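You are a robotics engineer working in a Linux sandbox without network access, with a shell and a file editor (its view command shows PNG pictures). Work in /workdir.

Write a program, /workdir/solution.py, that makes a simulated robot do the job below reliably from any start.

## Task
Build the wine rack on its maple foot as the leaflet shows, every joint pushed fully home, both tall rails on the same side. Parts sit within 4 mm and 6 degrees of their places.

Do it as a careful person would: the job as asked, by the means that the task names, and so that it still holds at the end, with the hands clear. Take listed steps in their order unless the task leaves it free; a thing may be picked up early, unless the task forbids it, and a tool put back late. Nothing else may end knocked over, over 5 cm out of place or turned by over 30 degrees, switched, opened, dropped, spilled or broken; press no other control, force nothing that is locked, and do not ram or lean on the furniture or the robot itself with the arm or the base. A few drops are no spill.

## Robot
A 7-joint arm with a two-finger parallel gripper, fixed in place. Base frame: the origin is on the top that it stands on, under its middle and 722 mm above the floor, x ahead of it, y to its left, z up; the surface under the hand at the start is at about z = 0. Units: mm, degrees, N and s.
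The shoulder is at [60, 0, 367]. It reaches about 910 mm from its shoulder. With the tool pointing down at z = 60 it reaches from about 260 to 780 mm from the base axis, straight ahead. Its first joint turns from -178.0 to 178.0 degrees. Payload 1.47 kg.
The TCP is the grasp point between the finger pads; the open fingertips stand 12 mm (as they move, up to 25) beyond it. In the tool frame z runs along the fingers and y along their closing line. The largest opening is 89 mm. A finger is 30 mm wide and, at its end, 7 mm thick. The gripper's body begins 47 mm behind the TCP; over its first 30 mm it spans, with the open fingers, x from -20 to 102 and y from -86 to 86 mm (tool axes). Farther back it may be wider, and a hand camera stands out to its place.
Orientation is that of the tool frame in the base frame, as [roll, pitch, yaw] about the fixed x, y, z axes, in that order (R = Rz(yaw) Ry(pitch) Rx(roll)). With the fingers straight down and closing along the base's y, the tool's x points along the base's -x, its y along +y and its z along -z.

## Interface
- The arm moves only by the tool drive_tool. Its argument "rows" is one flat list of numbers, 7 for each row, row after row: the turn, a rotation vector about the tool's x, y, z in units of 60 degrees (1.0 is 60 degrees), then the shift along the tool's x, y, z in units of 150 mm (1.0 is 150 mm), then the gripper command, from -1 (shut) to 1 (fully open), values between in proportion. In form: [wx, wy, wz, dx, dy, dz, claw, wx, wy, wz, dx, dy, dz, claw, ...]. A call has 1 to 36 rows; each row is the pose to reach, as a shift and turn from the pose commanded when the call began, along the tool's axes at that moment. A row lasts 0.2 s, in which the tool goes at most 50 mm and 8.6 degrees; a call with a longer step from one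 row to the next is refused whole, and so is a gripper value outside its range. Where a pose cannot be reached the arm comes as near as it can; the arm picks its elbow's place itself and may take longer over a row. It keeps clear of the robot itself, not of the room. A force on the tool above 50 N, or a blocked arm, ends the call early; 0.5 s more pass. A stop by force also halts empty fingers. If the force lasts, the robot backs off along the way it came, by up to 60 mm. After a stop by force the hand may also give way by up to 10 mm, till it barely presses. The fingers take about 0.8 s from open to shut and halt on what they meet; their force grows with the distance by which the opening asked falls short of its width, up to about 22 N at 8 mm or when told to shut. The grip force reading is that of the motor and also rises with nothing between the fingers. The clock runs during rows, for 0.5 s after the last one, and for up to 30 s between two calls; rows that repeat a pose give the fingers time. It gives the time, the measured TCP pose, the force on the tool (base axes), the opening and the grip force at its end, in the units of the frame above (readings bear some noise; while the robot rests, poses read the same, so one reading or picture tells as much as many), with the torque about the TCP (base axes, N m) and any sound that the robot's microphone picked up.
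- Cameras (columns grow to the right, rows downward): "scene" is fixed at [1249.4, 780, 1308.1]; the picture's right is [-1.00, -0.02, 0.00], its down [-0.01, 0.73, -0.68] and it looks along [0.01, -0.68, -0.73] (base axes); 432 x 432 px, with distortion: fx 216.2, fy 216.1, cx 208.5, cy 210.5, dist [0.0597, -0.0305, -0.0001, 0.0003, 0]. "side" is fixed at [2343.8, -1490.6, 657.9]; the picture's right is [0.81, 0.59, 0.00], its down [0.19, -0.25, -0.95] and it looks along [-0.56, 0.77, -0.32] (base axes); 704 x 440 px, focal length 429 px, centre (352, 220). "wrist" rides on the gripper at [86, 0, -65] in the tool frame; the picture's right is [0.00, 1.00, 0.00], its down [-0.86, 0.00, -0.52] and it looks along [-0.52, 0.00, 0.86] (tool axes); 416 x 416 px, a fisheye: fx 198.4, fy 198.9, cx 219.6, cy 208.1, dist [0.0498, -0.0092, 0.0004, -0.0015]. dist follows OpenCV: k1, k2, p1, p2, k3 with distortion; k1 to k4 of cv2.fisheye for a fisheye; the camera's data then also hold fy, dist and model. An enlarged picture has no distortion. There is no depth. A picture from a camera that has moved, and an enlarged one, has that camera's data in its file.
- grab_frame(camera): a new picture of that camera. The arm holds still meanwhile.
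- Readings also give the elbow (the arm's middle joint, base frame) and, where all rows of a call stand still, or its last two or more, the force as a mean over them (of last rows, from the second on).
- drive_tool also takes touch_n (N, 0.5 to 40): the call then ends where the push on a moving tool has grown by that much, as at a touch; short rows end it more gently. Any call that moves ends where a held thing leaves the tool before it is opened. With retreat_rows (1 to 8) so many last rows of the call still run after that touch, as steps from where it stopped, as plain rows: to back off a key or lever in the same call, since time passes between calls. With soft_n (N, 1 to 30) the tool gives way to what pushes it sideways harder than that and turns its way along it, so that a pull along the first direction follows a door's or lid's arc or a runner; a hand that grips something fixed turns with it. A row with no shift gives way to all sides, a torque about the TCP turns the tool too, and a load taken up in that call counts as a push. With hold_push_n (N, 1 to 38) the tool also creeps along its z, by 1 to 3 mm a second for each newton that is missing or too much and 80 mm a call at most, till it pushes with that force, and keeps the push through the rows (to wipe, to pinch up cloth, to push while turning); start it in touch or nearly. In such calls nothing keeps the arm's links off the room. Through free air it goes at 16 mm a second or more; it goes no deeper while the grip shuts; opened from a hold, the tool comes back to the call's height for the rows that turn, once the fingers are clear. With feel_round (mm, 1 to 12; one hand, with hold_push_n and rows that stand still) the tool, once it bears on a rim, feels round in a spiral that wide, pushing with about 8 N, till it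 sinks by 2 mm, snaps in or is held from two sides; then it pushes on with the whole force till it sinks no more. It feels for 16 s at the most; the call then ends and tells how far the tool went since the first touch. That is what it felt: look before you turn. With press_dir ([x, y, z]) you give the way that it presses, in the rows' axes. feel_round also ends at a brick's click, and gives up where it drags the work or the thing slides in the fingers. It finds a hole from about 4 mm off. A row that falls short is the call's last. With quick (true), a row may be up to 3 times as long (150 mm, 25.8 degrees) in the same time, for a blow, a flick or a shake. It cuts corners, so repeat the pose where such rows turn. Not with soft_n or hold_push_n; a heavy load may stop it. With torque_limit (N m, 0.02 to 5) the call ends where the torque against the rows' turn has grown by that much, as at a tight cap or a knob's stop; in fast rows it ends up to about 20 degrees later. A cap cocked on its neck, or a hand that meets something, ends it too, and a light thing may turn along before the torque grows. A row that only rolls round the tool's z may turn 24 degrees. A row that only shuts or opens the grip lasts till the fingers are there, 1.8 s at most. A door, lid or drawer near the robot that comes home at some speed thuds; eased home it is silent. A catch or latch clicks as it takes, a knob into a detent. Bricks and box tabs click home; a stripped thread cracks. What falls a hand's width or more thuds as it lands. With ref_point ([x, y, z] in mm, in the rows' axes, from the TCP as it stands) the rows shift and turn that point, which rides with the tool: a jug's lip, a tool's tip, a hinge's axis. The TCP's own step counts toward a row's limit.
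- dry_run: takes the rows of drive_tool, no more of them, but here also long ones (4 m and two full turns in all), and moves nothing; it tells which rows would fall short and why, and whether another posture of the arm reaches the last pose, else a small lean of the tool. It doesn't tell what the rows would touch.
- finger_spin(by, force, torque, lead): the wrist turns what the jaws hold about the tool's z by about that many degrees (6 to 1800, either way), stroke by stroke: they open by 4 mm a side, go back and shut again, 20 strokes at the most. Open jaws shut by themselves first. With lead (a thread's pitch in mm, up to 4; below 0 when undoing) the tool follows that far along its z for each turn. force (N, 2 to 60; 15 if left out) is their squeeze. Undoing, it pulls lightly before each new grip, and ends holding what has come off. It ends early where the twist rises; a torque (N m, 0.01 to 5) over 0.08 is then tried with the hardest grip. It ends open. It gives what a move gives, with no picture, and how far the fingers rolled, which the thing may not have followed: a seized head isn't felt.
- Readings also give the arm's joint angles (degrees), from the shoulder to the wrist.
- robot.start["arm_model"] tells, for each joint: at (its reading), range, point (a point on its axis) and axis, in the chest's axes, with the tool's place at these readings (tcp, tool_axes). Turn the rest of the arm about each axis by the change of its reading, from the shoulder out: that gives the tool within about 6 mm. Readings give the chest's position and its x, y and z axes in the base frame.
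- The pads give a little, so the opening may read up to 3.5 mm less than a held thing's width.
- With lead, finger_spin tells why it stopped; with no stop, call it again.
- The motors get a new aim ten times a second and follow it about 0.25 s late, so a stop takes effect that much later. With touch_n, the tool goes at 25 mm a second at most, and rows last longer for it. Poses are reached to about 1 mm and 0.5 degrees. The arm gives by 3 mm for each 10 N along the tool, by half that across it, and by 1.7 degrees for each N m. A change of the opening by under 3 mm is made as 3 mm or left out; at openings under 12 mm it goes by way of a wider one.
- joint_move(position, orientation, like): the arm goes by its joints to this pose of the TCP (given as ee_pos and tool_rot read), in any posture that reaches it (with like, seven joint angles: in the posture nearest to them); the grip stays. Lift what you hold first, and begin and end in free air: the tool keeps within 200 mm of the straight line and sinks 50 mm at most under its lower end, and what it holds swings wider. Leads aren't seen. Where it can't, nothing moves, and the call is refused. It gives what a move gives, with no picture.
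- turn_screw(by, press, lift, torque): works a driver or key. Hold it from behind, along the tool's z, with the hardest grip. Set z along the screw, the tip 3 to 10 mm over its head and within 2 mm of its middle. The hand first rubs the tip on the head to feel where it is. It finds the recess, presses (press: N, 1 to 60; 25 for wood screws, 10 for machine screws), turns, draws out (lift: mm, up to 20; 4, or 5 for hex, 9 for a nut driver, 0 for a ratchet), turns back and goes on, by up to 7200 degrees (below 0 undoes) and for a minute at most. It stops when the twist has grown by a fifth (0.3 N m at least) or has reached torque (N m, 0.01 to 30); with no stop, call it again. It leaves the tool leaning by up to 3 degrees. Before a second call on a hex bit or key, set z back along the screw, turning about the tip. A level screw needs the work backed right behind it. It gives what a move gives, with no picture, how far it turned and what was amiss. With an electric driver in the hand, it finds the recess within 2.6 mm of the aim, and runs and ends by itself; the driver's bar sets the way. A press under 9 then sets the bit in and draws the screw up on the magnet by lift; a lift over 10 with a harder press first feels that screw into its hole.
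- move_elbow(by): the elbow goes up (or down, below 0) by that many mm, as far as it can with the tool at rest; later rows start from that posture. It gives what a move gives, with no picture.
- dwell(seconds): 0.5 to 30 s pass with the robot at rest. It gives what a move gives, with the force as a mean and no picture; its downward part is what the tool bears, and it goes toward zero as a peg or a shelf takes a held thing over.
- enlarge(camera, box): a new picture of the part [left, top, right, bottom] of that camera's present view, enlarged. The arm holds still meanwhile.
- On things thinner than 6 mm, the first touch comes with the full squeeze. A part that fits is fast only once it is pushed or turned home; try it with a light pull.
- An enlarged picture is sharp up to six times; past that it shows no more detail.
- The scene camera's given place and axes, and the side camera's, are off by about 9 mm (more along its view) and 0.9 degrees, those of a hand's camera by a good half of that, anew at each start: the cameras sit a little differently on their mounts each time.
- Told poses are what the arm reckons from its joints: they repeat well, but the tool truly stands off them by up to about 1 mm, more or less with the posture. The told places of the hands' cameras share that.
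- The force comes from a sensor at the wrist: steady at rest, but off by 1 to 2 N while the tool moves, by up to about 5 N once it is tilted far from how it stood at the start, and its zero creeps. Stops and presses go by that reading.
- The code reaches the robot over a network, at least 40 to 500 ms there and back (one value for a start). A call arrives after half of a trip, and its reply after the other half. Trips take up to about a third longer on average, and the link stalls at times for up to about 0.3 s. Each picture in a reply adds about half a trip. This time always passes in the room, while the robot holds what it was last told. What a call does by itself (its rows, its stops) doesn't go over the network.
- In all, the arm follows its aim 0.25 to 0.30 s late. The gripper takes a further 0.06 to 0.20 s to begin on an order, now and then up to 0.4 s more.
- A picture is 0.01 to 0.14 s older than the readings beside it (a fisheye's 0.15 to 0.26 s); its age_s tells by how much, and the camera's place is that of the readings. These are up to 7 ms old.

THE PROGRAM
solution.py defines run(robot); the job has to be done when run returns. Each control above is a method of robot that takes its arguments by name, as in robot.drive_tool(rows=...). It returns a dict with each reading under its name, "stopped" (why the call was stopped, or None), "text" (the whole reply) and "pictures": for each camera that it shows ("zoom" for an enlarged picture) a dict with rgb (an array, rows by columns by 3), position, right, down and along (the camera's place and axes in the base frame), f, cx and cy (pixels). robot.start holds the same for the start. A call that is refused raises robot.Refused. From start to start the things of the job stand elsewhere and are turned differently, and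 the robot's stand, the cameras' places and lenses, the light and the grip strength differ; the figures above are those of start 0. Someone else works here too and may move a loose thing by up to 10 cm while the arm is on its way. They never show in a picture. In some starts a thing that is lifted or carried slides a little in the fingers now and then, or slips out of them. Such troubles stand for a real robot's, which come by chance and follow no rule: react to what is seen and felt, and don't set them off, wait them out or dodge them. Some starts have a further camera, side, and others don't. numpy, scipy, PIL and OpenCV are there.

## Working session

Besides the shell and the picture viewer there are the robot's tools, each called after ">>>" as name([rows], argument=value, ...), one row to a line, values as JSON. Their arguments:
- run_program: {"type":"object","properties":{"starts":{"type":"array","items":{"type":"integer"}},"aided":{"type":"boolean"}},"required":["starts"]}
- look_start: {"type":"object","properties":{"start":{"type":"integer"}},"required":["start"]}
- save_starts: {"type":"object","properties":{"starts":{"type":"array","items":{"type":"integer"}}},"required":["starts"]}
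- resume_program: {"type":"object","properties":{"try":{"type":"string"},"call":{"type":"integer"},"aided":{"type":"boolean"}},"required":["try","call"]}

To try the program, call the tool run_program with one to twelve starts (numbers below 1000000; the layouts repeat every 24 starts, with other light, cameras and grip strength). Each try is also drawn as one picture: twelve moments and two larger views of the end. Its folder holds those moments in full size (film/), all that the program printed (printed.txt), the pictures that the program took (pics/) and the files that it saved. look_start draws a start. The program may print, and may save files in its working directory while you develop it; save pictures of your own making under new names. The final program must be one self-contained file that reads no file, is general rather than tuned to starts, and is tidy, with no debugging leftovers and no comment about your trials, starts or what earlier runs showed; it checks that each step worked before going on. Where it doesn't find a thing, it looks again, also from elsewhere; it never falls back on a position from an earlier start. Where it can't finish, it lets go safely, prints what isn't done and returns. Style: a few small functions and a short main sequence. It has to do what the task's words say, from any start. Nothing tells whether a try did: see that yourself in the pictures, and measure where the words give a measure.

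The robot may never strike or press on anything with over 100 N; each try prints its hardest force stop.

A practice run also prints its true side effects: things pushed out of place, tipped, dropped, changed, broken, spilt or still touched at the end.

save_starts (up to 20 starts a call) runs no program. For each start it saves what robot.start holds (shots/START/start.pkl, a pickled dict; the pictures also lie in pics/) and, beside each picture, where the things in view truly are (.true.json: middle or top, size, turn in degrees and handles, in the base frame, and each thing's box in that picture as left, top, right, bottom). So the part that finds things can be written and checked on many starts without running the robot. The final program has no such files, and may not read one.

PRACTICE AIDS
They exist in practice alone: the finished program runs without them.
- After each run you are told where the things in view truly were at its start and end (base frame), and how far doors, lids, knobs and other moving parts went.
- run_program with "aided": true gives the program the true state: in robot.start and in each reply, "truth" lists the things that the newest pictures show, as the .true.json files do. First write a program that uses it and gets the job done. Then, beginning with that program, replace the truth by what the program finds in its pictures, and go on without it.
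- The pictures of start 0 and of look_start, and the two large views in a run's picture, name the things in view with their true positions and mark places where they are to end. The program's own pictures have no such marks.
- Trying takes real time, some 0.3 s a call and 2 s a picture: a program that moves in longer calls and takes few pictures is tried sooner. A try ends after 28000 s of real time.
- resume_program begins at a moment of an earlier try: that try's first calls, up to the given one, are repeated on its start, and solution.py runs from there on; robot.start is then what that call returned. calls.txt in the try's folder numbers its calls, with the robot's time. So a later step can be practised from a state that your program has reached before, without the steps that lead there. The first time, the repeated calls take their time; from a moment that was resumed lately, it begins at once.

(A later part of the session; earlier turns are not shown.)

```bash
cd /workdir; cat dev/p2_shapes.py dev/p3_vision.py
```

```text
# ---------------------------------------------------------------- the parts
# A part's origin is the middle of its underside, x runs along it and z is up.
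# An edge is a set of rows: point, tangent, and the normals of the two faces that meet there.

def spaced(a, b, gap=3.0):
    count = max(1, round(length(b - a) / gap))
    return a + np.outer((np.arange(count) + 0.5) / count, b - a)


def edge_rows(points, tangent, face, other):
    return np.stack(np.broadcast_arrays(points, tangent, face, other), 1)


def moved_edges(pose, edges):
    turned = edges @ pose[:3, :3].T
    turned[:, 0] += pose[:3, 3]
    return turned


def slab_edges(profile, thickness):
    """The edges of a board that is cut to a profile in x and z."""
    corners = np.array([[x, 0, z] for x, z in profile], float)
    runs = unit(np.diff(corners, axis=0))
    faces, half, rows = np.cross(runs, Y), Y * thickness / 2, []
    for i, (run, face) in enumerate(zip(runs, faces)):
        rows += [edge_rows(spaced(corners[i], corners[i + 1]) + side * half, run, face, side * Y) for side in (-1, 1)]
        if i and faces[i - 1] @ face < 0.85:
            rows.append(edge_rows(spaced(corners[i] - 0.8 * half, corners[i] + 0.8 * half, 1.5), Y, faces[i - 1], face))
    return np.concatenate(rows)


def rim_edges(centre, radius, face, wall):
    """A level circle between a flat face and a round wall, whose normal is given as outward and upward."""
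    angles = np.radians(np.arange(0, 360, 15))
    out = np.c_[np.cos(angles), np.sin(angles), 0 * angles]
    return edge_rows(centre + radius * out, np.cross(Z, out), face, out * wall[0] + Z * wall[1])


def lathe_bands(*profiles):
    """Radius, height and normal along the profiles of a turned part."""
    rows = []
    for corners in map(np.array, profiles):
        for a, b in zip(corners, corners[1:]):
            rows += [[*point, *unit(b - a)[::-1] * [1, -1]] for point in spaced(a, b, 1.5)]
    return np.array(rows)


def rail_edges(height, half, depth):
    radius = (half ** 2 + depth ** 2) / (2 * depth)
    angles = np.linspace(-1, 1, 13) * np.arcsin(half / radius)
    top = [(x + radius * np.sin(a), height - depth + radius * (1 - np.cos(a))) for x in (-84, 0, 84) for a in angles]
    return slab_edges([(-153, 3), (-153, height - 8), (-145, height), *top, (145, height), (153, height - 8), (153, 3)], 12)


def bar_edges():
    lands = ((-110, -66.5), (-53.5, 53.5), (66.5, 110))
    tops = np.concatenate([slab_edges([(a, 25.9), (a, 26), (b, 26), (b, 25.9)], 24) for a, b in lands])
    return np.concatenate([tops[tops[:, 0, 2] == 26]] + [rim_edges([x, 0, 26], 5.5, Z, (0, 1)) for x in (-93, 93)])


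class Shape:
    """Edges and contours to see a part by, boxes to keep clear of, and the width that it is gripped by."""

    def __init__(self, name, edges, boxes, width, bands=None):
        self.name, self.edges, self.boxes, self.width, self.bands = name, edges, boxes, width, bands
        self.skin = skin(boxes, 8)
        self.height = self.skin[:, 2].max()

    def outline(self, eye):
        """Points and tangents of the edges and contours that face the eye, in the part's frame."""
        facing = np.einsum("nij,nj->ni", self.edges[:, 2:], unit(eye - self.edges[:, 0]))
        seen = (facing.max(1) > 0.12) & ((facing.min(1) > 0.1) | (facing.min(1) < 0.02))
        points, tangents = self.edges[seen, 0], self.edges[seen, 1]
        if self.bands is None:
            return points, tangents
        radius, z, out, up = self.bands.T
        cosine = (radius - up * (eye[2] - z) / out) / max(length(eye[:2]), 1e-3)
        keep = np.abs(cosine) < 0.98
        for side in (-1, 1):
            angle = np.arctan2(eye[1], eye[0]) + side * np.arccos(cosine[keep])
            radial = np.c_[np.cos(angle), np.sin(angle), 0 * angle]
            contour = radial * radius[keep, None] + np.outer(z[keep], Z)
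            normal = radial * out[keep, None] + np.outer(up[keep], Z)
            points, tangents = np.r_[points, contour], np.r_[tangents, unit(np.cross(normal, eye - contour))]
        return points, tangents


RAIL_X, POST_X, BAR_Y, STOREY = 60, 93, 130, 120
TALL = Shape("tall rail", rail_edges(66, 16, 14), [box((-153, 153), (-6, 6), (0, 66))], 12)
LOW = Shape("low rail", rail_edges(46, 32, 14), [box((-153, 153), (-6, 6), (0, 46))], 12)
RUNNER = Shape("runner", bar_edges(), [box((-110, 110), (-12, 12), (0, 26))], 24)
FOOT = Shape("foot", np.concatenate([moved_edges(frame(y * Y), RUNNER.edges) for y in (-BAR_Y, BAR_Y)]),
             [box((-110, 110), (y - 12, y + 12), (0, 26)) for y in (-BAR_Y, BAR_Y)] + [box((-25, 25), (-118, 118), (0, 14))], 0)
POST = Shape("post", np.concatenate([rim_edges(16 * Z, 10, -Z, (1, 0)), rim_edges(110 * Z, 10, Z, (1, 0)),
                                     rim_edges(150 * Z, 3, Z, (0.83, 0.55))]),
             [box((-11, 11), (-11, 11), (16, 110)), box((-5, 5), (-5, 5), (0, 150))], 10,
             lathe_bands([(10, 16), (11.5, 63), (10, 110)], [(5, 122), (5, 147)]))
FINIAL = Shape("finial", rim_edges(0 * Z, 12, -Z, (1, 0)), [box((-12, 12), (-12, 12), (0, 30))], 24,
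               lathe_bands([(12, 0)] + [(12 * np.cos(a), 14 + 16 * np.sin(a)) for a in np.radians(range(0, 90, 8))]))


class Part:
    def __init__(self, shape, pose):
        self.shape, self.pose, self.fitted = shape, pose, False

    @property
    def boxes(self):
        return moved_boxes(self.pose, self.shape.boxes)

    @property
    def middle(self):
        return apply(self.pose, Z * self.shape.height / 2)

    @property
    def upright(self):
        return self.pose[2, 2] > 0.9


# ---------------------------------------------------------------- seeing

CELL = 2.5


class View:
    """A picture with its lens, the camera's pose, and the boxes that block its sight."""

    def __init__(self, picture, camera, blockers):
        self.image = cv2.GaussianBlur(picture["rgb"].astype(np.float32), (0, 0), 0.7)
        self.camera, self.blockers = camera, blockers
        self.focal = np.array([picture["f"], picture.get("fy", picture["f"])])
        self.centre = np.array([picture["cx"], picture["cy"]]) - 0.5
        self.fisheye = picture["dist"] if picture.get("model") == "fisheye" else None

    def project(self, points, camera=None):
        camera = self.camera if camera is None else camera
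        local = (points - camera[:3, 3]) @ camera[:3, :3]
        if self.fisheye is None:
            scale = 1 / np.maximum(local[..., 2], 1e-3)
        else:
            radius = np.maximum(np.hypot(local[..., 0], local[..., 1]), 1e-6)
            angle = np.minimum(np.arctan2(radius, local[..., 2]), 1.6)
            scale = angle * np.polyval([*self.fisheye[::-1], 1], angle ** 2) / radius
        return local[..., :2] * scale[..., None] * self.focal + self.centre

    def shows(self, points, others=()):
        eye, pixels = self.camera[:3, 3], self.project(points)
        seen = ((pixels > 3) & (pixels < np.array(self.image.shape[1::-1]) - 4)).all(-1)
        seen &= unit(points - eye) @ self.camera[:3, 2] > 0.48
        seen[seen] = ~hidden(eye, points[seen], [*self.blockers, *others])
        return seen

    def covers(self, grid, others=()):
        """What it shows of a grid, judged at every third point."""
        coarse = self.shows(grid[1::3, 1::3], others).astype(np.uint8)
        return cv2.resize(coarse, grid.shape[1::-1], interpolation=cv2.INTER_NEAREST)

    def sample(self, pixels):
        grid = pixels.astype(np.float32)
        return cv2.remap(self.image, grid[..., 0], grid[..., 1], cv2.INTER_LINEAR)


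def told_pose(picture):
    pose = frame(picture["position"])
    pose[:3, :3] = Rotation.from_matrix(np.transpose([picture["right"], picture["down"], picture["along"]])).as_matrix()
    return pose


class Eye:
    """The hand's camera; mount is how it truly sits, relative to its told place on the tool."""

    def __init__(self, hand):
        self.hand, self.mount = hand, np.eye(4)
        picture = hand.robot.start["pictures"]["wrist"]
        self.place = inverse(hand.pose) @ told_pose(picture)
        self.lens = self.view(picture)

    def view(self, picture):
        tool, camera = self.hand.pose, told_pose(picture)
        camera[:3, 3] = apply(tool, self.place[:3, 3])  # rigid with the tool's place, whatever the posture
        return View(picture, camera @ self.mount, moved_boxes(tool, finger_boxes(round(self.hand.width)) + PALM[:2]))

    def wide(self):
        self.hand.rest()
        return self.view(self.hand.robot.grab_frame(camera="wrist")["pictures"]["wrist"])

    def close(self, points):
        """An enlarged picture round the points."""
        pixels = self.lens.project(np.asarray(points), self.hand.pose @ self.place @ self.mount).clip(0, 416)
        low, high = pixels.min(0), pixels.max(0)
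        half = np.clip((high - low).max() / 2 + 8, 35, 130)
        centre = np.clip((low + high) / 2, half, 416 - half)
        window = [int(v) for v in (*(centre - half), *(centre + half))]
        return self.view(self.hand.robot.enlarge(camera="wrist", box=window)["pictures"]["zoom"])


def match_edges(view, points, tangents, reach):
    """For each model point the best edge across it: pixel, normal, pixels per mm, and whether there is one."""
    pixels = view.project(points)
    along = unit(view.project(points + 0.1 * tangents) - pixels)
    normal = along[:, ::-1] * [1, -1]
    across = unit(np.cross(tangents, points - view.camera[:3, 3]))
    scale = length(view.project(points + across) - pixels, axis=1)
    window = np.maximum(reach * scale, 2.0)[:, None]
    offsets = np.arange(-np.ceil(window.max()) - 2, np.ceil(window.max()) + 2.1, 0.5)
    line = pixels[:, None] + offsets[:, None] * normal[:, None]
    colours = sum(view.sample(line + k * along[:, None]) for k in (-2, -1, 0, 1, 2)) / 5
    slope = length(colours[:, 4:] - colours[:, :-4], axis=2) / 2 / np.sqrt((colours[:, 2:-2].mean(2) + 20) / 120)
    offsets = offsets[2:-2]
    peak = (slope[:, 1:-1] >= slope[:, :-2]) & (slope[:, 1:-1] > slope[:, 2:])
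    nearness = np.clip(1 - 0.7 * (offsets[1:-1] / window) ** 2, 0, 1) * (np.abs(offsets[1:-1]) <= window)
    merit = peak * np.sqrt(slope[:, 1:-1]) * nearness
    rows, best = np.arange(len(points)), merit.argmax(1) + 1
    left, top, right = (slope[rows, best + k] for k in (-1, 0, 1))
    offset = offsets[best] + 0.25 * (left - right) / np.minimum(left - 2 * top + right, -1e-6)
    found = (merit.max(1) > 0) & (top > 2.5)
    return pixels + np.where(found, offset, 0)[:, None] * normal, normal, scale, found


def refine(shape, pose, views, slack, reaches=(5, 3, 2, 1, 1), others=(), pivot=0 * Z, debug=None):
    """Fits a part to the edges in the views. slack is how far each coordinate of its pose is in doubt,
    turning about pivot. Gives the pose and the share of its edges that are where they should be."""
    prior, step = np.array(slack, float), np.zeros(6)
    free, centred, back = np.flatnonzero(prior), pose @ frame(pivot), frame(-np.asarray(pivot))

    def misses(trial):
        part = centred @ nudge(trial) @ back
        return np.concatenate([((view.project(apply(part, points)) - pixels) * normal).sum(1) / size
                               for view, points, pixels, normal, size, _ in matches])

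    for reach in reaches:
        matches = []
        for view in views:
            points, tangents = shape.outline(apply(inverse(pose), view.camera[:3, 3]))
            seen = view.shows(apply(pose, points), others)
            if seen.sum() > 3:
                matches.append((view, points[seen],
                                *match_edges(view, apply(pose, points[seen]), tangents[seen] @ pose[:3, :3].T, reach)))
        if not matches:
            return pose, 0.0
        scale, found = (np.concatenate([match[k] for match in matches]) for k in (4, 5))
        spread, miss = np.maximum(0.3 * reach, 0.6 / scale), misses(step)
        slopes = np.transpose([(misses(step + 0.01 * np.eye(6)[k]) - miss) / 0.01 for k in free])
        for _ in range(4):
            weight = found / (1 + (miss / spread) ** 2) ** 2 / spread ** 2 / 4
            change = np.linalg.solve(slopes.T * weight @ slopes + np.diag(prior[free] ** -2),
                                     -slopes.T @ (weight * miss) - step[free] * prior[free] ** -2)
            step[free] += change
            miss = miss + slopes @ change
        pose = centred @ nudge(step) @ back
    good = found & (np.abs(miss) < np.maximum(0.6, 1.2 / scale))
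    if debug is not None: debug.update(matches=matches, miss=miss, good=good, pose=pose)  # DEBUG
    return pose, float(good.sum() / (len(good) + 3))


def level_grid(area, height, border=0):
    """Points at one height over an area, which is a box, and over a border of so many cells round it."""
    middle, half = area
    x, y = np.meshgrid(*(CELL * np.arange(-n, n + 1) for n in (half[:2] / CELL).astype(int) + border))
    return apply(middle, np.dstack([x, y, np.full_like(x, height - middle[2, 3])]))


def edge_field(view, grid):
    """The directions of the edges in a view, laid onto a level grid as doubled angles, and what it shows of it."""
    image, seen = cv2.GaussianBlur(view.sample(view.project(grid)), (0, 0), 0.6), view.covers(grid)
    gx, gy = (cv2.Sobel(image, cv2.CV_32F, k, 1 - k) / 8 for k in (1, 0))
    xx, yy, xy = (gx * gx).sum(2), (gy * gy).sum(2), (gx * gy).sum(2)
    field = np.dstack([xx - yy, 2 * xy]) / (xx + yy + 0.6 * (image.mean(2) + 20))[..., None]
    return cv2.GaussianBlur(field * seen[..., None], (0, 0), 0.7), seen


def peaks(score, count, apart):
    """Rows and columns of the highest scores."""
    score, found = score.astype(np.float32), []
    for _ in range(count):
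        found.append(np.unravel_index(score.argmax(), score.shape))
        cv2.circle(score, (int(found[-1][1]), int(found[-1][0])), apart, -1, -1)
    return found


def by_edges(shape, views, area, base, count):
    """Upright poses on a level base at which the shape's top edges fit the views best, with their scores."""
    edges, yaws = shape.edges[shape.edges[:, 0, 2] > shape.height - 0.2], np.arange(0, 180, 2.0)
    pad = int(length(edges[:, 0, :2], axis=1).max() / CELL) + 2
    grid = level_grid(area, base + shape.height, pad)
    fields, seen = zip(*(edge_field(view, grid) for view in views))
    field, scores = (sum(fields) / np.maximum(sum(seen), 1)[..., None]).astype(np.float32), []
    for yaw in yaws:
        turned = moved_edges(frame(yaw=yaw), edges)
        cells = np.round(turned[:, 0, :2] / CELL).astype(int) + pad
        angle = 2 * np.arctan2(turned[:, 1, 1], turned[:, 1, 0])
        stencil = np.zeros((2 * pad + 1, 2 * pad + 1, 2), np.float32)
        np.add.at(stencil, (cells[:, 1], cells[:, 0]), -np.c_[np.cos(angle), np.sin(angle)] / len(edges))
        scores.append(cv2.matchTemplate(field, stencil, cv2.TM_CCORR))
    score, yaw = np.max(scores, 0), yaws[np.argmax(scores, 0)] + heading(area[0][:3, 0])
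    return [(frame([*grid[row + pad, column + pad, :2], base], yaw[row, column]), float(score[row, column]))
            for row, column in peaks(score, count, 3)]


def by_colour(views, ground, heights, hue, others, count):
    """Places on the ground above which all views show a colour, given as a range of green over red."""
    votes, seen = 0, 0
    for view, height in product(views, heights):
        points = ground + Z * height
        colour, shown = view.sample(view.project(points)) + 1, view.covers(points, others)
        ratio = colour[..., 1] / colour[..., 0]
        votes, seen = votes + shown * (hue[0] < ratio) * (ratio < hue[1]), seen + shown
    share = votes / (seen + 0.5 * len(heights))
    score = cv2.GaussianBlur(share, (0, 0), 1.5) - 0.5 * cv2.GaussianBlur(share, (0, 0), 8)
    return [ground[cell] for cell in peaks(score, count, 8) if score[cell] > 0.35]
```

```bash
cd /workdir; cat dev/p4_bench.py dev/p5_survey.py dev/p6_handling.py
```

```text
# ---------------------------------------------------------------- the bench, and getting about over it

BOARD_TOP = 12
BOARD = box((-130, 190), (-400, 400), (-BOARD_TOP, 0))  # these five are in the frame of the foot
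SHELF_EDGE = (-335, 0, 688)
POST_HOLDER = box((-97, 157), (351, 385), (0, 18))
BEHIND_BOARD = [box((-500, -175), (-340, 130), (-12, 100)), box((-500, -240), (-340, 230), (-12, 260))]
UNSEEN = Shape("unseen things", FOOT.edges, [box((-130, 190), (-400, 400), (0, 165))], 0)
TABLE = box((-1500, 1500), (-1500, 1500), (-50, 0))


class Trouble(Exception):
    """A step did not go as it should."""


class Bench:
    """The robot, and what it knows of the things in front of it."""

    def __init__(self, robot):
        self.hand = Hand(robot)
        self.eye = Eye(self.hand)
        self.foot, self.site, self.parts, self.fixtures = None, None, [], STAND + [TABLE]
        self.held, self.in_hand = None, None

    def set_site(self, foot):
        self.foot, self.site = Part(FOOT, foot), foot
        self.foot.fitted = True
        self.parts = [self.foot, Part(UNSEEN, foot)]
        self.fixtures = STAND + [TABLE] + moved_boxes(foot, [BOARD, POST_HOLDER] + BEHIND_BOARD)
        self.hand.arm.shelf = foot @ frame(SHELF_EDGE)

    def floor(self, at):
        """The height of the board or the table at places."""
        return BOARD_TOP * (np.abs(apply(inverse(self.site @ BOARD[0]), at)) < BOARD[1])[..., :2].all(-1)

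    def others(self, *skipped):
        return [b for part in self.parts if part not in (self.held, *skipped) and part.shape is not UNSEEN for b in part.boxes]

    def obstacles(self, *skipped):
        return self.fixtures + [b for part in self.parts if part not in (self.held, *skipped) for b in part.boxes]

    def loose(self, *shapes):
        return [part for part in self.parts if part.shape in shapes and not part.fitted]

    def leg_is_clear(self, start, end, ends):
        """Whether the hand and its load stay clear on a move by the joints, more widely away from the route's ends."""
        points = np.r_[BODY_SKIN, finger_skin(round(self.hand.width))]
        if self.held:
            points = np.r_[points, apply(self.in_hand, self.held.shape.skin)]
        obstacles = self.obstacles()
        for share in np.linspace(0, 1, int(np.abs(end - start).max() / 3) + 4)[1:]:
            tool = self.hand.arm.chain(start + share * (end - start))[2]
            margin = min(22, 2 + 0.15 * length(ends - tool[:3, 3], axis=1).min())
            if clearance(apply(tool, points), obstacles) < margin:
                return False
        return True

    def route(self, goal):
        """Poses and postures that lead to the goal: straight there, or by way of higher places."""
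        arm, here = self.hand.arm, self.hand.pose
        last, ends = arm.posture(goal), np.array([here[:3, 3], goal[:3, 3]])
        if last is None:
            return None
        for level, shift in product((0, 150, 220, 290, 360), (0, 60, 140)):
            stops = []
            for pose in (here, goal):
                out = (pose[:3, 3] - arm.shoulder) * [1, 1, 0]
                step = unit(out) * np.clip(500 - length(out), -shift, shift) + Z * max(level - pose[2, 3], 0)
                if length(step) > 10 and (joints := arm.posture(shifted(pose, step))) is not None:
                    stops.append((shifted(pose, step), joints))
            stops.append((goal, last))
            postures = [self.hand.joints] + [joints for _, joints in stops]
            if all(self.leg_is_clear(a, b, ends) for a, b in zip(postures, postures[1:])):
                return stops
        return None

    def travel(self, *goals):
        """Goes to the first of the goals that there is a clear way to."""
        stops = next(filter(None, map(self.route, goals)), None)
        if not stops:
            raise Trouble("there is no clear way")
        for pose, joints in stops:
            if not self.hand.swing(pose, joints):
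                raise Trouble("the arm was stopped on its way")

    def viewpoints(self, target, distance, turns=(0, 45, -45, 90, -90), pitches=(16, 0, -16, -32)):
        """Tool poses from which the camera has the target in free view."""
        bearing = heading(target - self.hand.arm.shoulder)
        for pitch, turn in product(pitches, turns):
            pose = downward([0, 0, 0], bearing + turn, pitch)
            yield shifted(pose, target - apply(pose, self.eye.place[:3, 3] + distance * unit(np.array([-0.28, 0, 1]))))


def find_foot(bench):
    """Looks round from where the hand is, turning only the wrist. The foot's x points away from the robot."""
    hand, first = bench.hand, bench.hand.joints
    for spin in (0, 80, 160, 240):
        joints = first - np.r_[np.zeros(6), np.sign(first[6]) * spin]
        if spin:
            hand.swing(hand.aim @ frame(yaw=joints[6] - hand.joints[6]), joints)
        view = bench.eye.wide()
        for pose, score in by_edges(FOOT, [view], around(view.camera[:3, 3], 480), BOARD_TOP, 2):
            pose, support = refine(FOOT, pose, [view], [8, 8, 5, 0, 0, 3])
            log("foot", spin, pose[:3, 3], score, support)  # DEBUG
            if score > 0.4 and support > 0.8:
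                ahead = np.sign((pose[:3, 3] - hand.arm.shoulder) @ pose[:3, 0])
                return frame([*pose[:2, 3], BOARD_TOP], heading(ahead * pose[:3, 0]))
    raise Trouble("the foot is not to be seen")


def unfolding(arm, now):
    """Postures that turn the elbow out from under the shelf, stand the upper arm up and bring the joints into line."""
    front = heading(arm.shelf[:3, 0])

    def postures(turn):
        first = np.clip(now[0] + turn, front - 165, 165)
        return np.array([now, [first, *now[1:]], [first, *now[1:]] + np.array([0, 0, 0, -15, 0, 15, 0]),
                         [first, 0, front - first, 103, 0, 77, now[6]], [front, 12, 0, 103, 0, 65, 0]])

    def room(path):
        return sum(min(arm.elbow_room(joints), 65) for a, b in zip(path, path[1:]) for joints in np.linspace(a, b, 8))
    return max(map(postures, (0, 15, -15, 30, -30, 45, 60, 75)), key=room)[1:]


def unfold(hand):
    for joints in unfolding(hand.arm, hand.joints):
        if np.abs(joints - hand.joints).max() > 1 and not hand.take_posture(joints):
            raise Trouble("the arm was stopped while it unfolded")
        log("unfold", joints, hand.joints)  # DEBUG


def calibrate(bench):
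    """Finds how the camera sits on the hand, and the foot's exact place, from several views of the foot."""
    guess, eye, sightings = bench.foot.pose, bench.eye, []
    for turn, x, y in ((-80, 40, 0), (0, 0, -60), (80, 60, -20), (0, 60, 40)):
        yaw = heading(guess[:3, 3] - bench.hand.arm.shoulder) + turn
        bench.travel(*(downward(apply(guess, [x + out, y, 205]), yaw) for out in (0, 40, 80)))
        view = eye.wide()
        pose = by_edges(FOOT, [view], around(guess[:3, 3], 30), BOARD_TOP, 1)[0][0]
        pose = refine(FOOT, frame(pose[:3, 3], heading(pose[:3, 0] * np.sign(pose[:3, 0] @ guess[:3, 0]))), [view], [8, 8, 8, 1, 1, 2])[0]
        views = [eye.close(apply(pose, [[-115, y, 26], [115, y, 26]])) for y in (-BAR_Y, BAR_Y)]
        pose, support = refine(FOOT, pose, views, [3, 3, 3, 1, 1, 1], (2, 1, 1))
        log("sighting", between(guess, pose), support)  # DEBUG
        if support > 0.7:
            sightings.append((view.camera, inverse(view.camera) @ pose))
    if len(sightings) < 3:
        raise Trouble("the foot could not be measured")

    def foot(x):
        return guess @ frame([x[6], x[7], 0], x[8])

    def misfit(x):
        gaps = [between(foot(x), camera @ nudge(x[:6]) @ seen) * [1, 1, 1, 2, 2, 4] for camera, seen in sightings]
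        return np.r_[np.ravel(gaps), x[:3] / 20, x[3:6] / 3]
    fit = least_squares(misfit, np.zeros(9))
    log("mount", fit.x[:6], "foot", foot(fit.x)[:3, 3], heading(foot(fit.x)[:3, 0]), "worst", np.abs(fit.fun).max())  # DEBUG
    eye.mount = nudge(fit.x[:6])
    bench.set_site(foot(fit.x))


# ---------------------------------------------------------------- finding the loose parts

KIT = {TALL: 2, LOW: 2, RUNNER: 2, POST: 4, FINIAL: 4}
STATIONS = ((30, -280), (30, -100), (100, 100), (100, 280), (-60, 200), (60, 380), (-120, 330))
SEARCHED = box((-290, 310), (-470, 480), (0, 0))
RED, WALNUT = (0.0, 0.5), (0.48, 0.78)


def lying(shape, at, yaw):
    """A turned part on its side, with its middle above a place on the ground and its top towards yaw."""
    return frame(at + Z * shape.bands[:, 0].max(), yaw, pitch=90) @ frame(-Z * shape.height / 2)


def slack_of(shape, pose, shift, turn):
    """How a part that rests on level ground can differ from a pose."""
    if shape.bands is None:
        return [shift, shift, 0, 0, 0, turn]
    return [shift, shift, 0, 0, 0, 0] if pose[2, 2] > 0.9 else [0.5, shift, shift, 10 * turn, 2, 0]


def best_fit(shape, poses, views, others=()):
    """The best of several guesses at a resting part's pose, refined, and its support."""
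    fits = [refine(shape, pose, views, slack_of(shape, pose, 4, 2), others=others, pivot=Z * shape.height / 2)
            for pose in poses]
    return max(fits, key=lambda fit: fit[1])


def finial_poses(at):
    return [frame(at)] + [lying(FINIAL, at, yaw) for yaw in range(0, 360, 45)]


def missing(bench, shape):
    return KIT[shape] - sum(part.shape is shape for part in bench.parts)


def admit(bench, sightings, least):
    """Adds the best supported sightings that do not lie inside a known part."""
    for shape, pose, support in sorted(sightings, key=lambda sighting: -sighting[2]):
        core = apply(pose, np.outer([-0.5, -0.25, 0, 0.25, 0.5], X * shape.skin[:, 0].max()) + Z * shape.height * 0.7)
        if support > least and missing(bench, shape) and clearance(core, bench.others()) > 2:
            bench.parts.append(Part(shape, pose))
            log("seen", shape.name, between(bench.site, pose), pose[:3, 3], support)  # DEBUG


def identify(bench, views):
    """Finds the parts that are not known yet in the views."""
    area, board = moved_boxes(bench.site, [SEARCHED, BOARD])
    for base in (BOARD_TOP, 0):
        admit(bench, [(shape, *best_fit(shape, [pose], views, bench.others())) for shape in (TALL, LOW, RUNNER)
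                      if missing(bench, shape) for pose, _ in by_edges(shape, views, area, base, 5)], 0.76)
    if missing(bench, POST):
        places = by_colour(views, level_grid(board, BOARD_TOP + 2), (70, 95, 120, 140), WALNUT, bench.others(), 6)
        admit(bench, [(POST, *best_fit(POST, [frame(at)], views, bench.others())) for at in places], 0.6)
    ground = level_grid(area, 0)
    ground[..., 2] = bench.floor(ground)
    places = by_colour(views, ground, (13,), RED, bench.others(), 6)
    admit(bench, [(FINIAL, *best_fit(FINIAL, finial_poses(at), views, bench.others())) for at in places], 0.55)


def survey(bench):
    """Looks over the board from several sides, and forgets where the loose parts were before."""
    views = []
    for x, y in STATIONS:
        bench.travel(*bench.viewpoints(apply(bench.site, [x, y, 0]), 340))
        views.append(bench.eye.wide())
    import pickle; pickle.dump(dict(foot=bench.site,views=[v.__dict__ for v in views]),open('survey.pkl','wb'))  # DEBUG
    bench.parts = [part for part in bench.parts if part.fitted]
    identify(bench, views)


# ---------------------------------------------------------------- planning grips

BACK, LIFT = 55, 22
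ENTRY = {TALL: 26, LOW: 26, RUNNER: 40, POST: 16, FINIAL: 14}  # how far above its seat a part begins to engage
HOVER = {TALL: 85, LOW: 85, RUNNER: 65, POST: 40, FINIAL: 40}


class Slot:
    """A place in the rack, given by points on the parts in other slots."""

    def __init__(self, shape, *anchors):
        self.shape, self.anchors, self.part = shape, anchors, None

    @property
    def seat(self):
        points = [apply(slot.part.pose, point) for slot, point in self.anchors]
        return frame(np.mean(points, 0), heading(points[-1] - points[0]))


def backed(tool, by):
    return tool @ frame(-Z * by)


def pinch(x, low, pitch=0, roll=0):
    """The tool in a part's frame: it closes along y at x, with the lowest corner of its pads at the height low."""
    tool = downward([0, 0, 0], 0, pitch, roll)
    spot = apply(tool, [-np.clip(pitch / 3, -7, 7), 0, PAD_REACH - 8])
    corners = apply(tool, [[side * PAD_HALF, 0, PAD_REACH] for side in (-1, 1)])
    return shifted(tool, [x - spot[0], -spot[1], low - corners[:, 2].min()])


def grips(shape):
    """Ways to hold an upright part, the best first."""
    if shape is POST:
        return [pinch(0, 115, pitch) for pitch in (0, -15, 15, -30, 30, -45, 45)]
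    if shape is FINIAL:
        return [pinch(x, low, pitch) for (x, low), pitch in product(
            ((0, 3), (6, 3), (-6, 3), (0, 14.5)), (0, -15, 15, -25, 25, -35, 35, 45, 55))]
    if shape is RUNNER:
        return [pinch(x, low, pitch) for low, x, pitch in product((4, 14), (0, 25, -25), (0, -15, 15, -30, 30))]
    leans = product((0, 10, -10, 20, -20), (36, 28), ((0, 0), (0, 15), (0, -15), (0, 35), (-42, 35)))
    crests = product((0, 10, -10), (20, 14), ((42, 0), (-42, 0)))
    return [pinch(x, shape.height - deep, pitch, roll) for roll, deep, (x, pitch) in [*leans, *crests]]


def twins(bench, shape, pose, grip):
    """The tool poses at which a grip holds a part alike, those that turn the wrist least first."""
    bearing = heading(pose[:3, 3] - bench.hand.arm.shoulder)
    tools = [pose @ frame(yaw=yaw) @ grip for yaw in range(0, 360, 180 if shape.bands is None else 15)]
    return sorted(tools, key=lambda tool: abs(wrap(heading(tool[:3, 0]) - bearing)))


def room_for(bench, part, poses):
    """The widest of some openings with which the hand is free at all the poses, if the arm reaches them."""
    obstacles = bench.obstacles(part)

    def free(points):
        return all(clearance(apply(pose, points), obstacles) > 2 for pose in poses)
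    opening = free(BODY_SKIN) and next((w for w in part.shape.width + np.array([16, 10, 6]) if free(finger_skin(w))), 0)
    return opening if opening and all(bench.hand.arm.posture(pose) is not None for pose in poses) else 0


def way_in(bench, part, tools):
    """The first of the tool poses at which the part can be taken, and the opening for it."""
    for tool in tools:
        if opening := room_for(bench, part, [tool, backed(tool, BACK), backed(raised(tool, LIFT), BACK)]):
            return tool, opening
    return None


def way_out(bench, part, tools):
    """The first of the tool poses at which the part can be set down, and the opening for it."""
    for tool in tools:
        if opening := room_for(bench, part, [tool, raised(tool, HOVER[part.shape]), backed(tool, BACK)]):
            return tool, opening
    return None


def level(grip):
    """The grip as it is once the pads have turned the part square to them."""
    closing = grip[:3, 1] * np.sign(grip[1, 1])
    return frame(roll=-np.degrees(np.arcsin(closing[2]))) @ grip


def plan(bench, part, seat):
    """How to take an upright part and how to bring it to its seat, or None."""
    for grip in grips(part.shape):
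        taking = way_in(bench, part, twins(bench, part.shape, part.pose, grip))
        leaving = taking and way_out(bench, part, twins(bench, part.shape, seat, level(grip)))
        if leaving:
            return grip, taking, leaving
    return None


def leaflet(foot):
    """The slots in the order of the leaflet's steps. The tall rails go on the side away from the robot."""
    base = Slot(FOOT)
    base.part = foot
    sides, ends = ((TALL, RAIL_X), (LOW, -RAIL_X)), (-BAR_Y, BAR_Y)
    lower = [Slot(shape, *((base, [x, y, 0]) for y in ends)) for shape, x in sides]
    posts = {(x, y): Slot(POST, (base, [x, y, 10])) for x in (POST_X, -POST_X) for y in ends}
    runners = [Slot(RUNNER, *((posts[x, y], [0, 0, 110]) for x in (-POST_X, POST_X))) for y in ends]
    upper = [Slot(shape, *((runner, [x, 0, 0]) for runner in runners)) for shape, x in sides]
    finials = [Slot(FINIAL, (runner, [x, 0, 26])) for x in (POST_X, -POST_X) for runner in runners]
    return [*lower, *posts.values(), *runners, *upper, *finials]
```

```bash
cd /workdir; cat dev/p7_work.py dev/p9_debug.py dev/e6.py; echo ------; cat dev/e7.py; echo -----; cat dev/fake.py dev/s4.py
```

```text
# ---------------------------------------------------------------- taking a part and fitting it

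def features(part):
    """Groups of points that enlarged pictures of a part should take in."""
    if part.shape.bands is not None:
        return [apply(part.pose, part.shape.skin)]
    skin_points = part.shape.skin
    along = skin_points[:, int(part.shape is FOOT)]
    return [apply(part.pose, skin_points[side * along > 0.55 * along.max()]) for side in (-1, 1)]


def look_at(bench, groups):
    bench.hand.rest()
    return [bench.eye.close(points) for points in groups]


def inspect(bench, part):
    """Measures a loose part from where the hand is."""
    views = look_at(bench, features(part))
    pose, support = best_fit(part.shape, [part.pose], views, bench.others(part))
    log("inspect", part.shape.name, between(part.pose, pose), support)  # DEBUG
    if support < 0.6:
        raise Trouble(f"a {part.shape.name} is not where it was")
    part.pose = pose


def take(bench, part, grip, tool, opening):
    hand, on_part = bench.hand, inverse(part.pose) @ tool
    hand.grip(opening)
    bench.travel(backed(tool, BACK))
    inspect(bench, part)
    tool = part.pose @ on_part
    hand.move(backed(tool, BACK - 10))
    if hand.move(tool, touch_n=6):
        raise Trouble(f"the fingers met something on their way to a {part.shape.name}")
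    log("at grip", between(tool, hand.pose), hand.force)  # DEBUG
    hand.grip(0)
    log("gripped", hand.width, hand.state["finger_force"], hand.force)  # DEBUG
    bench.held, bench.in_hand = part, inverse(level(grip))
    hand.move(raised(tool, LIFT), backed(raised(tool, LIFT), BACK), pace=15)
    log("lifted", hand.width, hand.force, hand.state["stopped"])  # DEBUG
    if not -4 < hand.width - part.shape.width < 3:
        raise Trouble(f"a {part.shape.name} is not in the fingers")


def measure(bench, slot):
    """Measures the held part and what it is to sit on, in the same pictures."""
    hand, part = bench.hand, bench.held
    part.pose = hand.pose @ bench.in_hand
    supports = list({anchor.part: None for anchor, _ in slot.anchors})
    spots = [apply(anchor.part.pose, point + around(0 * Z, 0)[1] + np.array([[-45, -45, 26], [45, 45, 26], [45, -45, 26], [-45, 45, 26]])) for anchor, point in slot.anchors]
    views = look_at(bench, features(part) + (features(bench.foot) if supports == [bench.foot] and part.shape is not POST else spots))
    pivot = apply(inverse(bench.in_hand), [0, 0, PAD_REACH - 10])
    pose, support = refine(part.shape, part.pose, views, [2, 0.3, 2, 0.2, 2, 0.3 * (part.shape.bands is None)], pivot=pivot)
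    log("in hand", between(part.pose, pose), support)  # DEBUG
    if support < 0.5:
        raise Trouble(f"a {part.shape.name} does not sit in the fingers as it should")
    part.pose, bench.in_hand = pose, inverse(hand.pose) @ pose
    for below in supports:
        slack = [1.5, 1.5, 0.7, 0.1, 0.1, 0.5 * (below.shape.bands is None)]
        pose, support = refine(below.shape, below.pose, views, slack, (3, 2, 1, 1), bench.others(below) + part.boxes)
        log("support", below.shape.name, between(below.pose, pose), support)  # DEBUG
        if support > 0.6:
            below.pose = pose


def seat_of(bench, slot, tool):
    """The slot's seat, turned as the held part would be with the tool at this pose."""
    seat, carried = slot.seat, heading((tool @ bench.in_hand)[:3, 0])
    turn = wrap(carried - heading(seat[:3, 0]))
    return seat @ frame(yaw=turn if slot.shape.bands is not None else 180 * round(turn / 180))


def insert(bench, slot, tool):
    hand, shape = bench.hand, slot.shape
    bench.travel(raised(tool, HOVER[shape]))
    measure(bench, slot)
    goal = seat_of(bench, slot, tool) @ inverse(bench.in_hand)
    log("correction", between(tool, goal))  # DEBUG
    for shift in ((0, 0), (1, 0), (-1, 0), (0, 1), (0, -1)):
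        aim = shifted(goal, (goal @ bench.in_hand)[:3, :3] @ [*shift, 0])
        hand.move(raised(aim, ENTRY[shape] + 15), raised(aim, ENTRY[shape] + 4), pace=15)
        log("above", between(hand.aim, hand.pose), hand.force)  # DEBUG
        hand.move(raised(aim, -5), touch_n=5)
        gap = hand.pose[2, 3] - goal[2, 3]
        log("down", shift, gap, between(aim, hand.pose), hand.force, hand.state["moment"], hand.state["stopped"])  # DEBUG
        if gap < 2:
            break
    else:
        raise Trouble(f"a {shape.name} does not go in")
    hand.move(raised(aim, -10), touch_n=10)
    log("pushed", hand.pose[2, 3] - goal[2, 3], hand.force)  # DEBUG
    hand.move(aim)


def release(bench, opening):
    hand, part = bench.hand, bench.held
    part.pose, bench.held = hand.pose @ bench.in_hand, None
    hand.grip(opening)
    hand.move(backed(hand.aim, BACK), pace=20)


def verify(bench, slot, part):
    seat = slot.seat
    guess = seat if part.shape.bands is None else frame(seat[:3, 3], heading(part.pose[:3, 0]))
    part.pose = guess
    views = look_at(bench, features(part))
    pose, support = refine(part.shape, guess, views, [1, 1, 3, 0.5, 1, 0.5 * (part.shape.bands is None)], others=bench.others(part))
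    log("verify", between(guess, pose), support)  # DEBUG
    part.fitted, slot.part = True, part


def fit(bench, slot):
    start = apply(bench.site, [200, 0, 0])
    for part in sorted(bench.loose(slot.shape), key=lambda part: length(part.middle - start)):
        if way := part.upright and plan(bench, part, slot.seat):
            break
    else:
        raise Trouble(f"no {slot.shape.name} can be taken")
    grip, taking, (tool, opening) = way
    log("=====", slot.shape.name, part.middle, between(frame(roll=180), grip), taking[1], opening, bench.hand.state["time"])  # DEBUG
    take(bench, part, grip, *taking)
    insert(bench, slot, tool)
    release(bench, opening)
    verify(bench, slot, part)


np.set_printoptions(precision=2, suppress=True, linewidth=220)  # DEBUG
def log(*a):  # DEBUG
    with open("log.txt", "a") as f: print(*[round(x, 2) if isinstance(x, float) else x for x in a], file=f)  # DEBUG
def run(robot):
    bench = Bench(robot)
    try:
        bench.set_site(find_foot(bench)); unfold(bench.hand); calibrate(bench); survey(bench)
        for slot in leaflet(bench.foot):
            fit(bench, slot)
    except Trouble as trouble:
        print("Not done:", trouble, bench.hand.state["text"][:200])
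------
def run(robot):
    import pickle
    robot.start['pictures']=robot.grab_frame(camera='wrist')['pictures']
    b=Bench(robot); h=b.hand; h.claw=-1; b.eye.place[:3,3]=[85.6,-1.35,-63.7]
    b.set_site(frame([520.15,-31.88,12],45.07)); b.parts=[b.foot]; b.eye.mount=nudge([-3.76,1.64,-0.08,0.09,-0.17,0.18])
    rail=Part(TALL,b.site@frame([60,0,8],90,2.6)); b.parts.append(rail); store=[]
    def both(name):
        h.rest(); vs=[b.eye.close(p) for p in features(rail)+features(b.foot)]+[b.eye.wide()]
        f,sf=refine(FOOT,b.site,vs[:4],[3,3,3,.3,.3,1],others=rail.boxes)
        for roll in (0.01,1):
            r,sr=refine(TALL,rail.pose,vs[:4],[3,3,3,roll,1,1],pivot=Z*60)
            log(name,roll,between(b.site,f),sf,sr,'ends',apply(inverse(f)@r,[[-130,0,13],[130,0,13]]).ravel(),'top',apply(inverse(f)@r,[[-130,0,66],[130,0,66]])[:,0],between(f@frame(yaw=90),r)[3:])
        store.append([v.__dict__ for v in vs])
    both('held')
    h.grip(30); both('open'); h.move(raised(h.aim,50)); both('up50'); h.move(raised(h.aim,40)); h.grip(89); both('up90')
    for dx in (60,-60):
        at=h.aim; h.move(shifted(at,b.site[:3,0]*dx)); both(dx); h.move(at)
    pickle.dump(store,open('v.pkl','wb'))
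-----
from s1 import *
import lib
lib.log=lambda *a: print(*[round(x, 2) if isinstance(x, float) else x for x in a])
class FakeRobot:
    def __init__(s,n): s.start=pickle.load(open(f'/workdir/shots/{n%24}/start.pkl','rb'))
    def dwell(s,**k): return s.start
    def grab_frame(s,**k): return s.start
def fake(n,site):
    b=Bench(FakeRobot(n)); b.set_site(site); return b
from fake import *
import sys
SH={'tall':TALL,'low':LOW,'runner':RUNNER,'post':POST,'finial':FINIAL}
def scene(s):
    c,yaw,R=dbg.board(s); site=frame([*(c+R@[-30,0]),12],yaw); b=fake(s,site); b.parts=[b.foot]
    for t in dbg.truth(s):
        sh=next((v for k,v in SH.items() if k in t['name'].split()),None)
        if sh is None: continue
        at=np.array(t['centre'])-Z*sh.height/2
        if sh is FINIAL and t['centre'][2]==12: pose=lying(sh,at*[1,1,0],t['yaw'])
        else: pose=frame(at,t['yaw']+(90 if sh is RUNNER else 0))
        b.parts.append(Part(sh,pose))
    return b
def desc(b,g):
    grip,(t1,o1),(t2,o2)=g
    e=Rotation.from_matrix((frame(roll=180)@grip)[:3,:3]).as_euler('XYZ',degrees=True)
    return f"p{e[1]:.0f} r{e[0]:.0f} x{grip[0,3]:.0f} z{grip[2,3]:.0f} o{o1}/{o2} j7 {b.hand.arm.posture(t1)[6]:.0f}/{b.hand.arm.posture(t2)[6]:.0f}"
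if __name__=='__main__':
  for s in map(int,sys.argv[1:]):
    b=scene(s); t=time.time(); out=[]
    for slot in leaflet(b.foot):
        for part in sorted(b.loose(slot.shape),key=lambda p:length(p.middle-apply(b.site,[200,0,0]))):
            g=plan(b,part,slot.seat) if part.upright else None
            if g: break
        else:
            if any(p.upright for p in b.loose(slot.shape)): out.append(f"NONE {slot.shape.name} {[(p.middle.round(),p.upright) for p in b.loose(slot.shape)]}")
            part=Part(slot.shape,slot.seat); b.parts.append(part); part.fitted=True; slot.part=part; continue
        d=desc(b,g)
        if len(sys.argv)<6 and not d.startswith(('p0 r0','p-0 r0','p0 r-0','p-0 r-0')): out.append(slot.shape.name+str(part.middle[:2].round())+' '+d)
        part.pose=slot.seat; part.fitted=True; slot.part=part
    print(s,round(time.time()-t,1),*out,sep='\n   ')
```

View /workdir/start0/pics/000_scene.png

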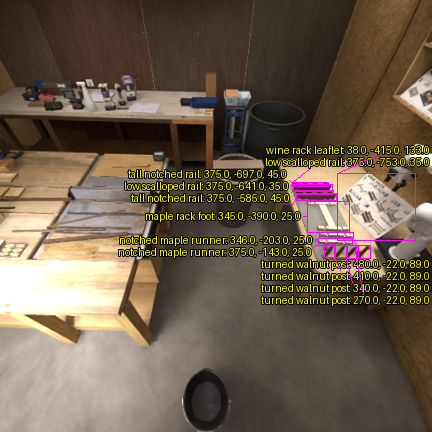

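```bash
cd /workdir; ls runs/020_start3 runs/020_start3/pics | head -80; cat runs/020_start3/log.txt | cut -c1-220; sed -n 40,90p runs/020_start3/calls.txt | cut -c1-150
```

```text
runs/020_start3:
calls.txt
film
film.png
log.txt
pics
printed.txt
solution.py
survey.pkl

runs/020_start3/pics:
000_scene.json
000_scene.png
000_side.json
000_side.png
000_wrist.json
000_wrist.png
002_wrist.json
002_wrist.png
004_wrist.json
004_wrist.png
013_wrist.json
013_wrist.png
014_zoom.json
014_zoom.png
015_zoom.json
015_zoom.png
019_wrist.json
019_wrist.png
020_zoom.json
020_zoom.png
022_zoom.json
022_zoom.png
025_wrist.json
025_wrist.png
026_zoom.json
026_zoom.png
028_zoom.json
028_zoom.png
031_wrist.json
031_wrist.png
032_zoom.json
032_zoom.png
034_zoom.json
034_zoom.png
037_wrist.json
037_wrist.png
041_wrist.json
041_wrist.png
045_wrist.json
045_wrist.png
049_wrist.json
049_wrist.png
052_wrist.json
052_wrist.png
056_wrist.json
056_wrist.png
059_wrist.json
059_wrist.png
064_zoom.json
064_zoom.png
065_zoom.json
065_zoom.png
074_zoom.json
074_zoom.png
075_zoom.json
075_zoom.png
077_zoom.json
077_zoom.png
078_zoom.json
078_zoom.png
foot 0 [519.56 -27.05  10.72] 0.66 0.99
unfold [ 165.   -38.1  -65.5  127.1  -35.7   74.3 -136. ] [ 162.9  -35.6  -64.7  127.4  -33.3   72.7 -138. ]
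unfold [ 165.   -38.1  -65.5  112.1  -35.7   89.3 -136. ] [ 162.9  -35.4  -65.3  112.3  -33.3   87.6 -137.9]
unfold [ 165.      0.   -119.66  103.      0.     77.   -136.  ] [ 153.6   -0.3 -108.2  102.8   -0.1   77.1 -136. ]
unfold [ 45.34  12.     0.   103.     0.    65.     0.  ] [ 44.2  12.1   1.3 102.9  -0.2  65.    0.4]
sighting [-7.02 -2.06 -0.62  0.2  -0.06 -0.03] 1.0
sighting [-5.8  -7.25 -0.79  0.17  0.06 -0.04] 0.99
sighting [ 0.02 -7.31 -0.97 -0.04 -0.03 -0.02] 0.97
sighting [-5.56 -7.82 -0.68  0.02  0.07 -0.02] 0.99
mount [-3.76  1.64 -0.08  0.09 -0.17  0.18] foot [520.15 -31.88  12.  ] 45.07 worst 0.27
seen runner [ 30.39 246.78   0.     0.     0.    -0.08] [366.89 163.92  12.  ] 0.97
seen runner [175.16  77.87   0.     0.     0.    79.98] [588.72 147.13  12.  ] 0.94
seen tall rail [  30.39 -194.97    0.      0.      0.      0.05] [ 679.65 -148.06   12.  ] 0.93
seen tall rail [  30.06 -306.45    0.      0.      0.      0.07] [ 758.34 -227.02   12.  ] 0.91
seen low rail [  29.97 -250.05    0.      0.      0.      0.06] [ 718.35 -187.25   12.  ] 0.87
seen low rail [  31.09 -362.36    0.      0.      0.      0.13] [ 798.65 -265.77   12.  ] 0.82
seen post [-76.02 367.54   2.     0.     0.   -45.07] [206.25 173.87  14.  ] 0.86
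seen post [ 63.92 368.53   2.     0.     0.   -45.07] [304.37 273.64  14.  ] 0.85
seen post [135.3  368.36   2.     0.     0.   -45.07] [354.9  324.06  14.  ] 0.83
seen post [ -6.37 367.96   2.     0.     0.   -45.07] [255.14 223.48  14.  ] 0.75
seen finial [120.12 185.59   0.     0.     0.   -45.07] [473.58 184.24  12.  ] 0.89
seen finial [-53.61 316.31   0.     0.     0.   -45.07] [258.34 153.55  12.  ] 0.88
seen finial [182.5  385.38   0.     0.     0.   -45.07] [376.18 369.5   12.  ] 0.84
seen finial [-117.81  237.77    0.      0.      0.    -45.07] [268.61  52.64  12.  ] 0.81
===== tall rail [ 679.65 -148.06   45.  ] [  0.    0.  -54.5   0.    0.    0. ] 28 28 64.0
inspect tall rail [-1.13  0.    0.    0.    0.   -0.09] 0.95
at grip [-0.14 -0.07  0.2   0.2  -0.2   0.03] [-0.1  0.2  0.5]
gripped 12.0 27.6 [-0.2  0.5  0.2]
lifted 12.0 [ 0.   0.3 -0.8] None
in hand [ 2.5  -0.05  0.82  0.07  0.17  0.1 ] 0.94
support foot [-0.15 -0.25  0.13  0.14  0.01 -0.04] 0.98
correction [-2.51 -0.11  1.11 -0.07  0.17  0.04]
above [-0.83  0.33  0.69  0.07 -0.07 -0.17] [ 0.3  0.4 -0.6]
down (0, 0) 8.81 [-0.09  0.06 -8.81 -0.03  0.03 -0.17] [ 0.6  0.6 -2.7] [-0.13, -0.02, -0.01] stopped in row 2: the force on the tool changed by as much as was asked; the commanded pose now lies on the row's line, as far
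above [ 0.16  0.06 -1.71  0.17 -0.17  0.33] [ 0.2  0.2 -3.8]
down (1, 0) 8.61 [ 0.18 -0.08 -8.61 -0.23 -0.17  0.33] [ 0.2  0.5 -2.2] [-0.14, -0.01, 0.05] stopped in row 2: the force on the tool changed by as much as was asked; the commanded pose now lies on the row's line, as far 
above [-0.04 -0.44 -0.41  0.27  0.23 -0.17] [ 0.5  0.7 -3.6]
down (-1, 0) 8.71 [-0.65 -0.5  -8.72 -0.03  0.23 -0.17] [-0.3  0.6 -2.3] [-0.13, -0.05, -0.06] stopped in row 2: the force on the tool changed by as much as was asked; the commanded pose now lies on the row's line, as fa
above [ 0.17  0.77 -0.11  0.57 -0.27 -0.07] [ 0.   0.6 -3.9]
down (0, 1) 9.31 [ 0.55  0.85 -9.31 -0.03 -0.17 -0.07] [ 0.3  0.5 -3.2] [-0.18, -0.05, 0.01] stopped in row 2: the force on the tool changed by as much as was asked; the commanded pose now lies on the row's line, as far 
above [ 0.17 -0.1  -0.31  0.37 -0.07 -0.17] [ 0.4  0.  -3.7]
down (0, -1) 8.91 [-0.3  -0.44 -8.91  0.07  0.03 -0.17] [ 0.1  0.6 -2.5] [-0.2, -0.1, -0.07] stopped in row 2: the force on the tool changed by as much as was asked; the commanded pose now lies on the row's line, as far 
40 54.3 s grab_frame
41 56.1 s joint_move
42 57.4 s dwell
43 57.7 s grab_frame
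44 59.6 s joint_move
45 60.9 s dwell
46 61.2 s grab_frame
47 62.7 s joint_move
48 64.0 s dwell
49 64.3 s grab_frame
50 74.2 s drive_tool
51 76.3 s joint_move
52 77.6 s dwell
53 77.8 s enlarge
54 78.2 s enlarge
55 79.4 s drive_tool
56 82.0 s drive_tool
57 84.2 s drive_tool
58 86.2 s drive_tool
59 89.3 s joint_move
60 90.6 s dwell
61 90.8 s enlarge
62 91.2 s enlarge
63 91.6 s enlarge
64 92.0 s enlarge
65 94.0 s drive_tool
66 96.0 s drive_tool
67 97.6 s drive_tool
68 99.7 s drive_tool
69 101.4 s drive_tool
70 103.5 s drive_tool
71 105.1 s drive_tool
72 107.1 s drive_tool
73 108.7 s drive_tool
74 110.8 s drive_tool
```

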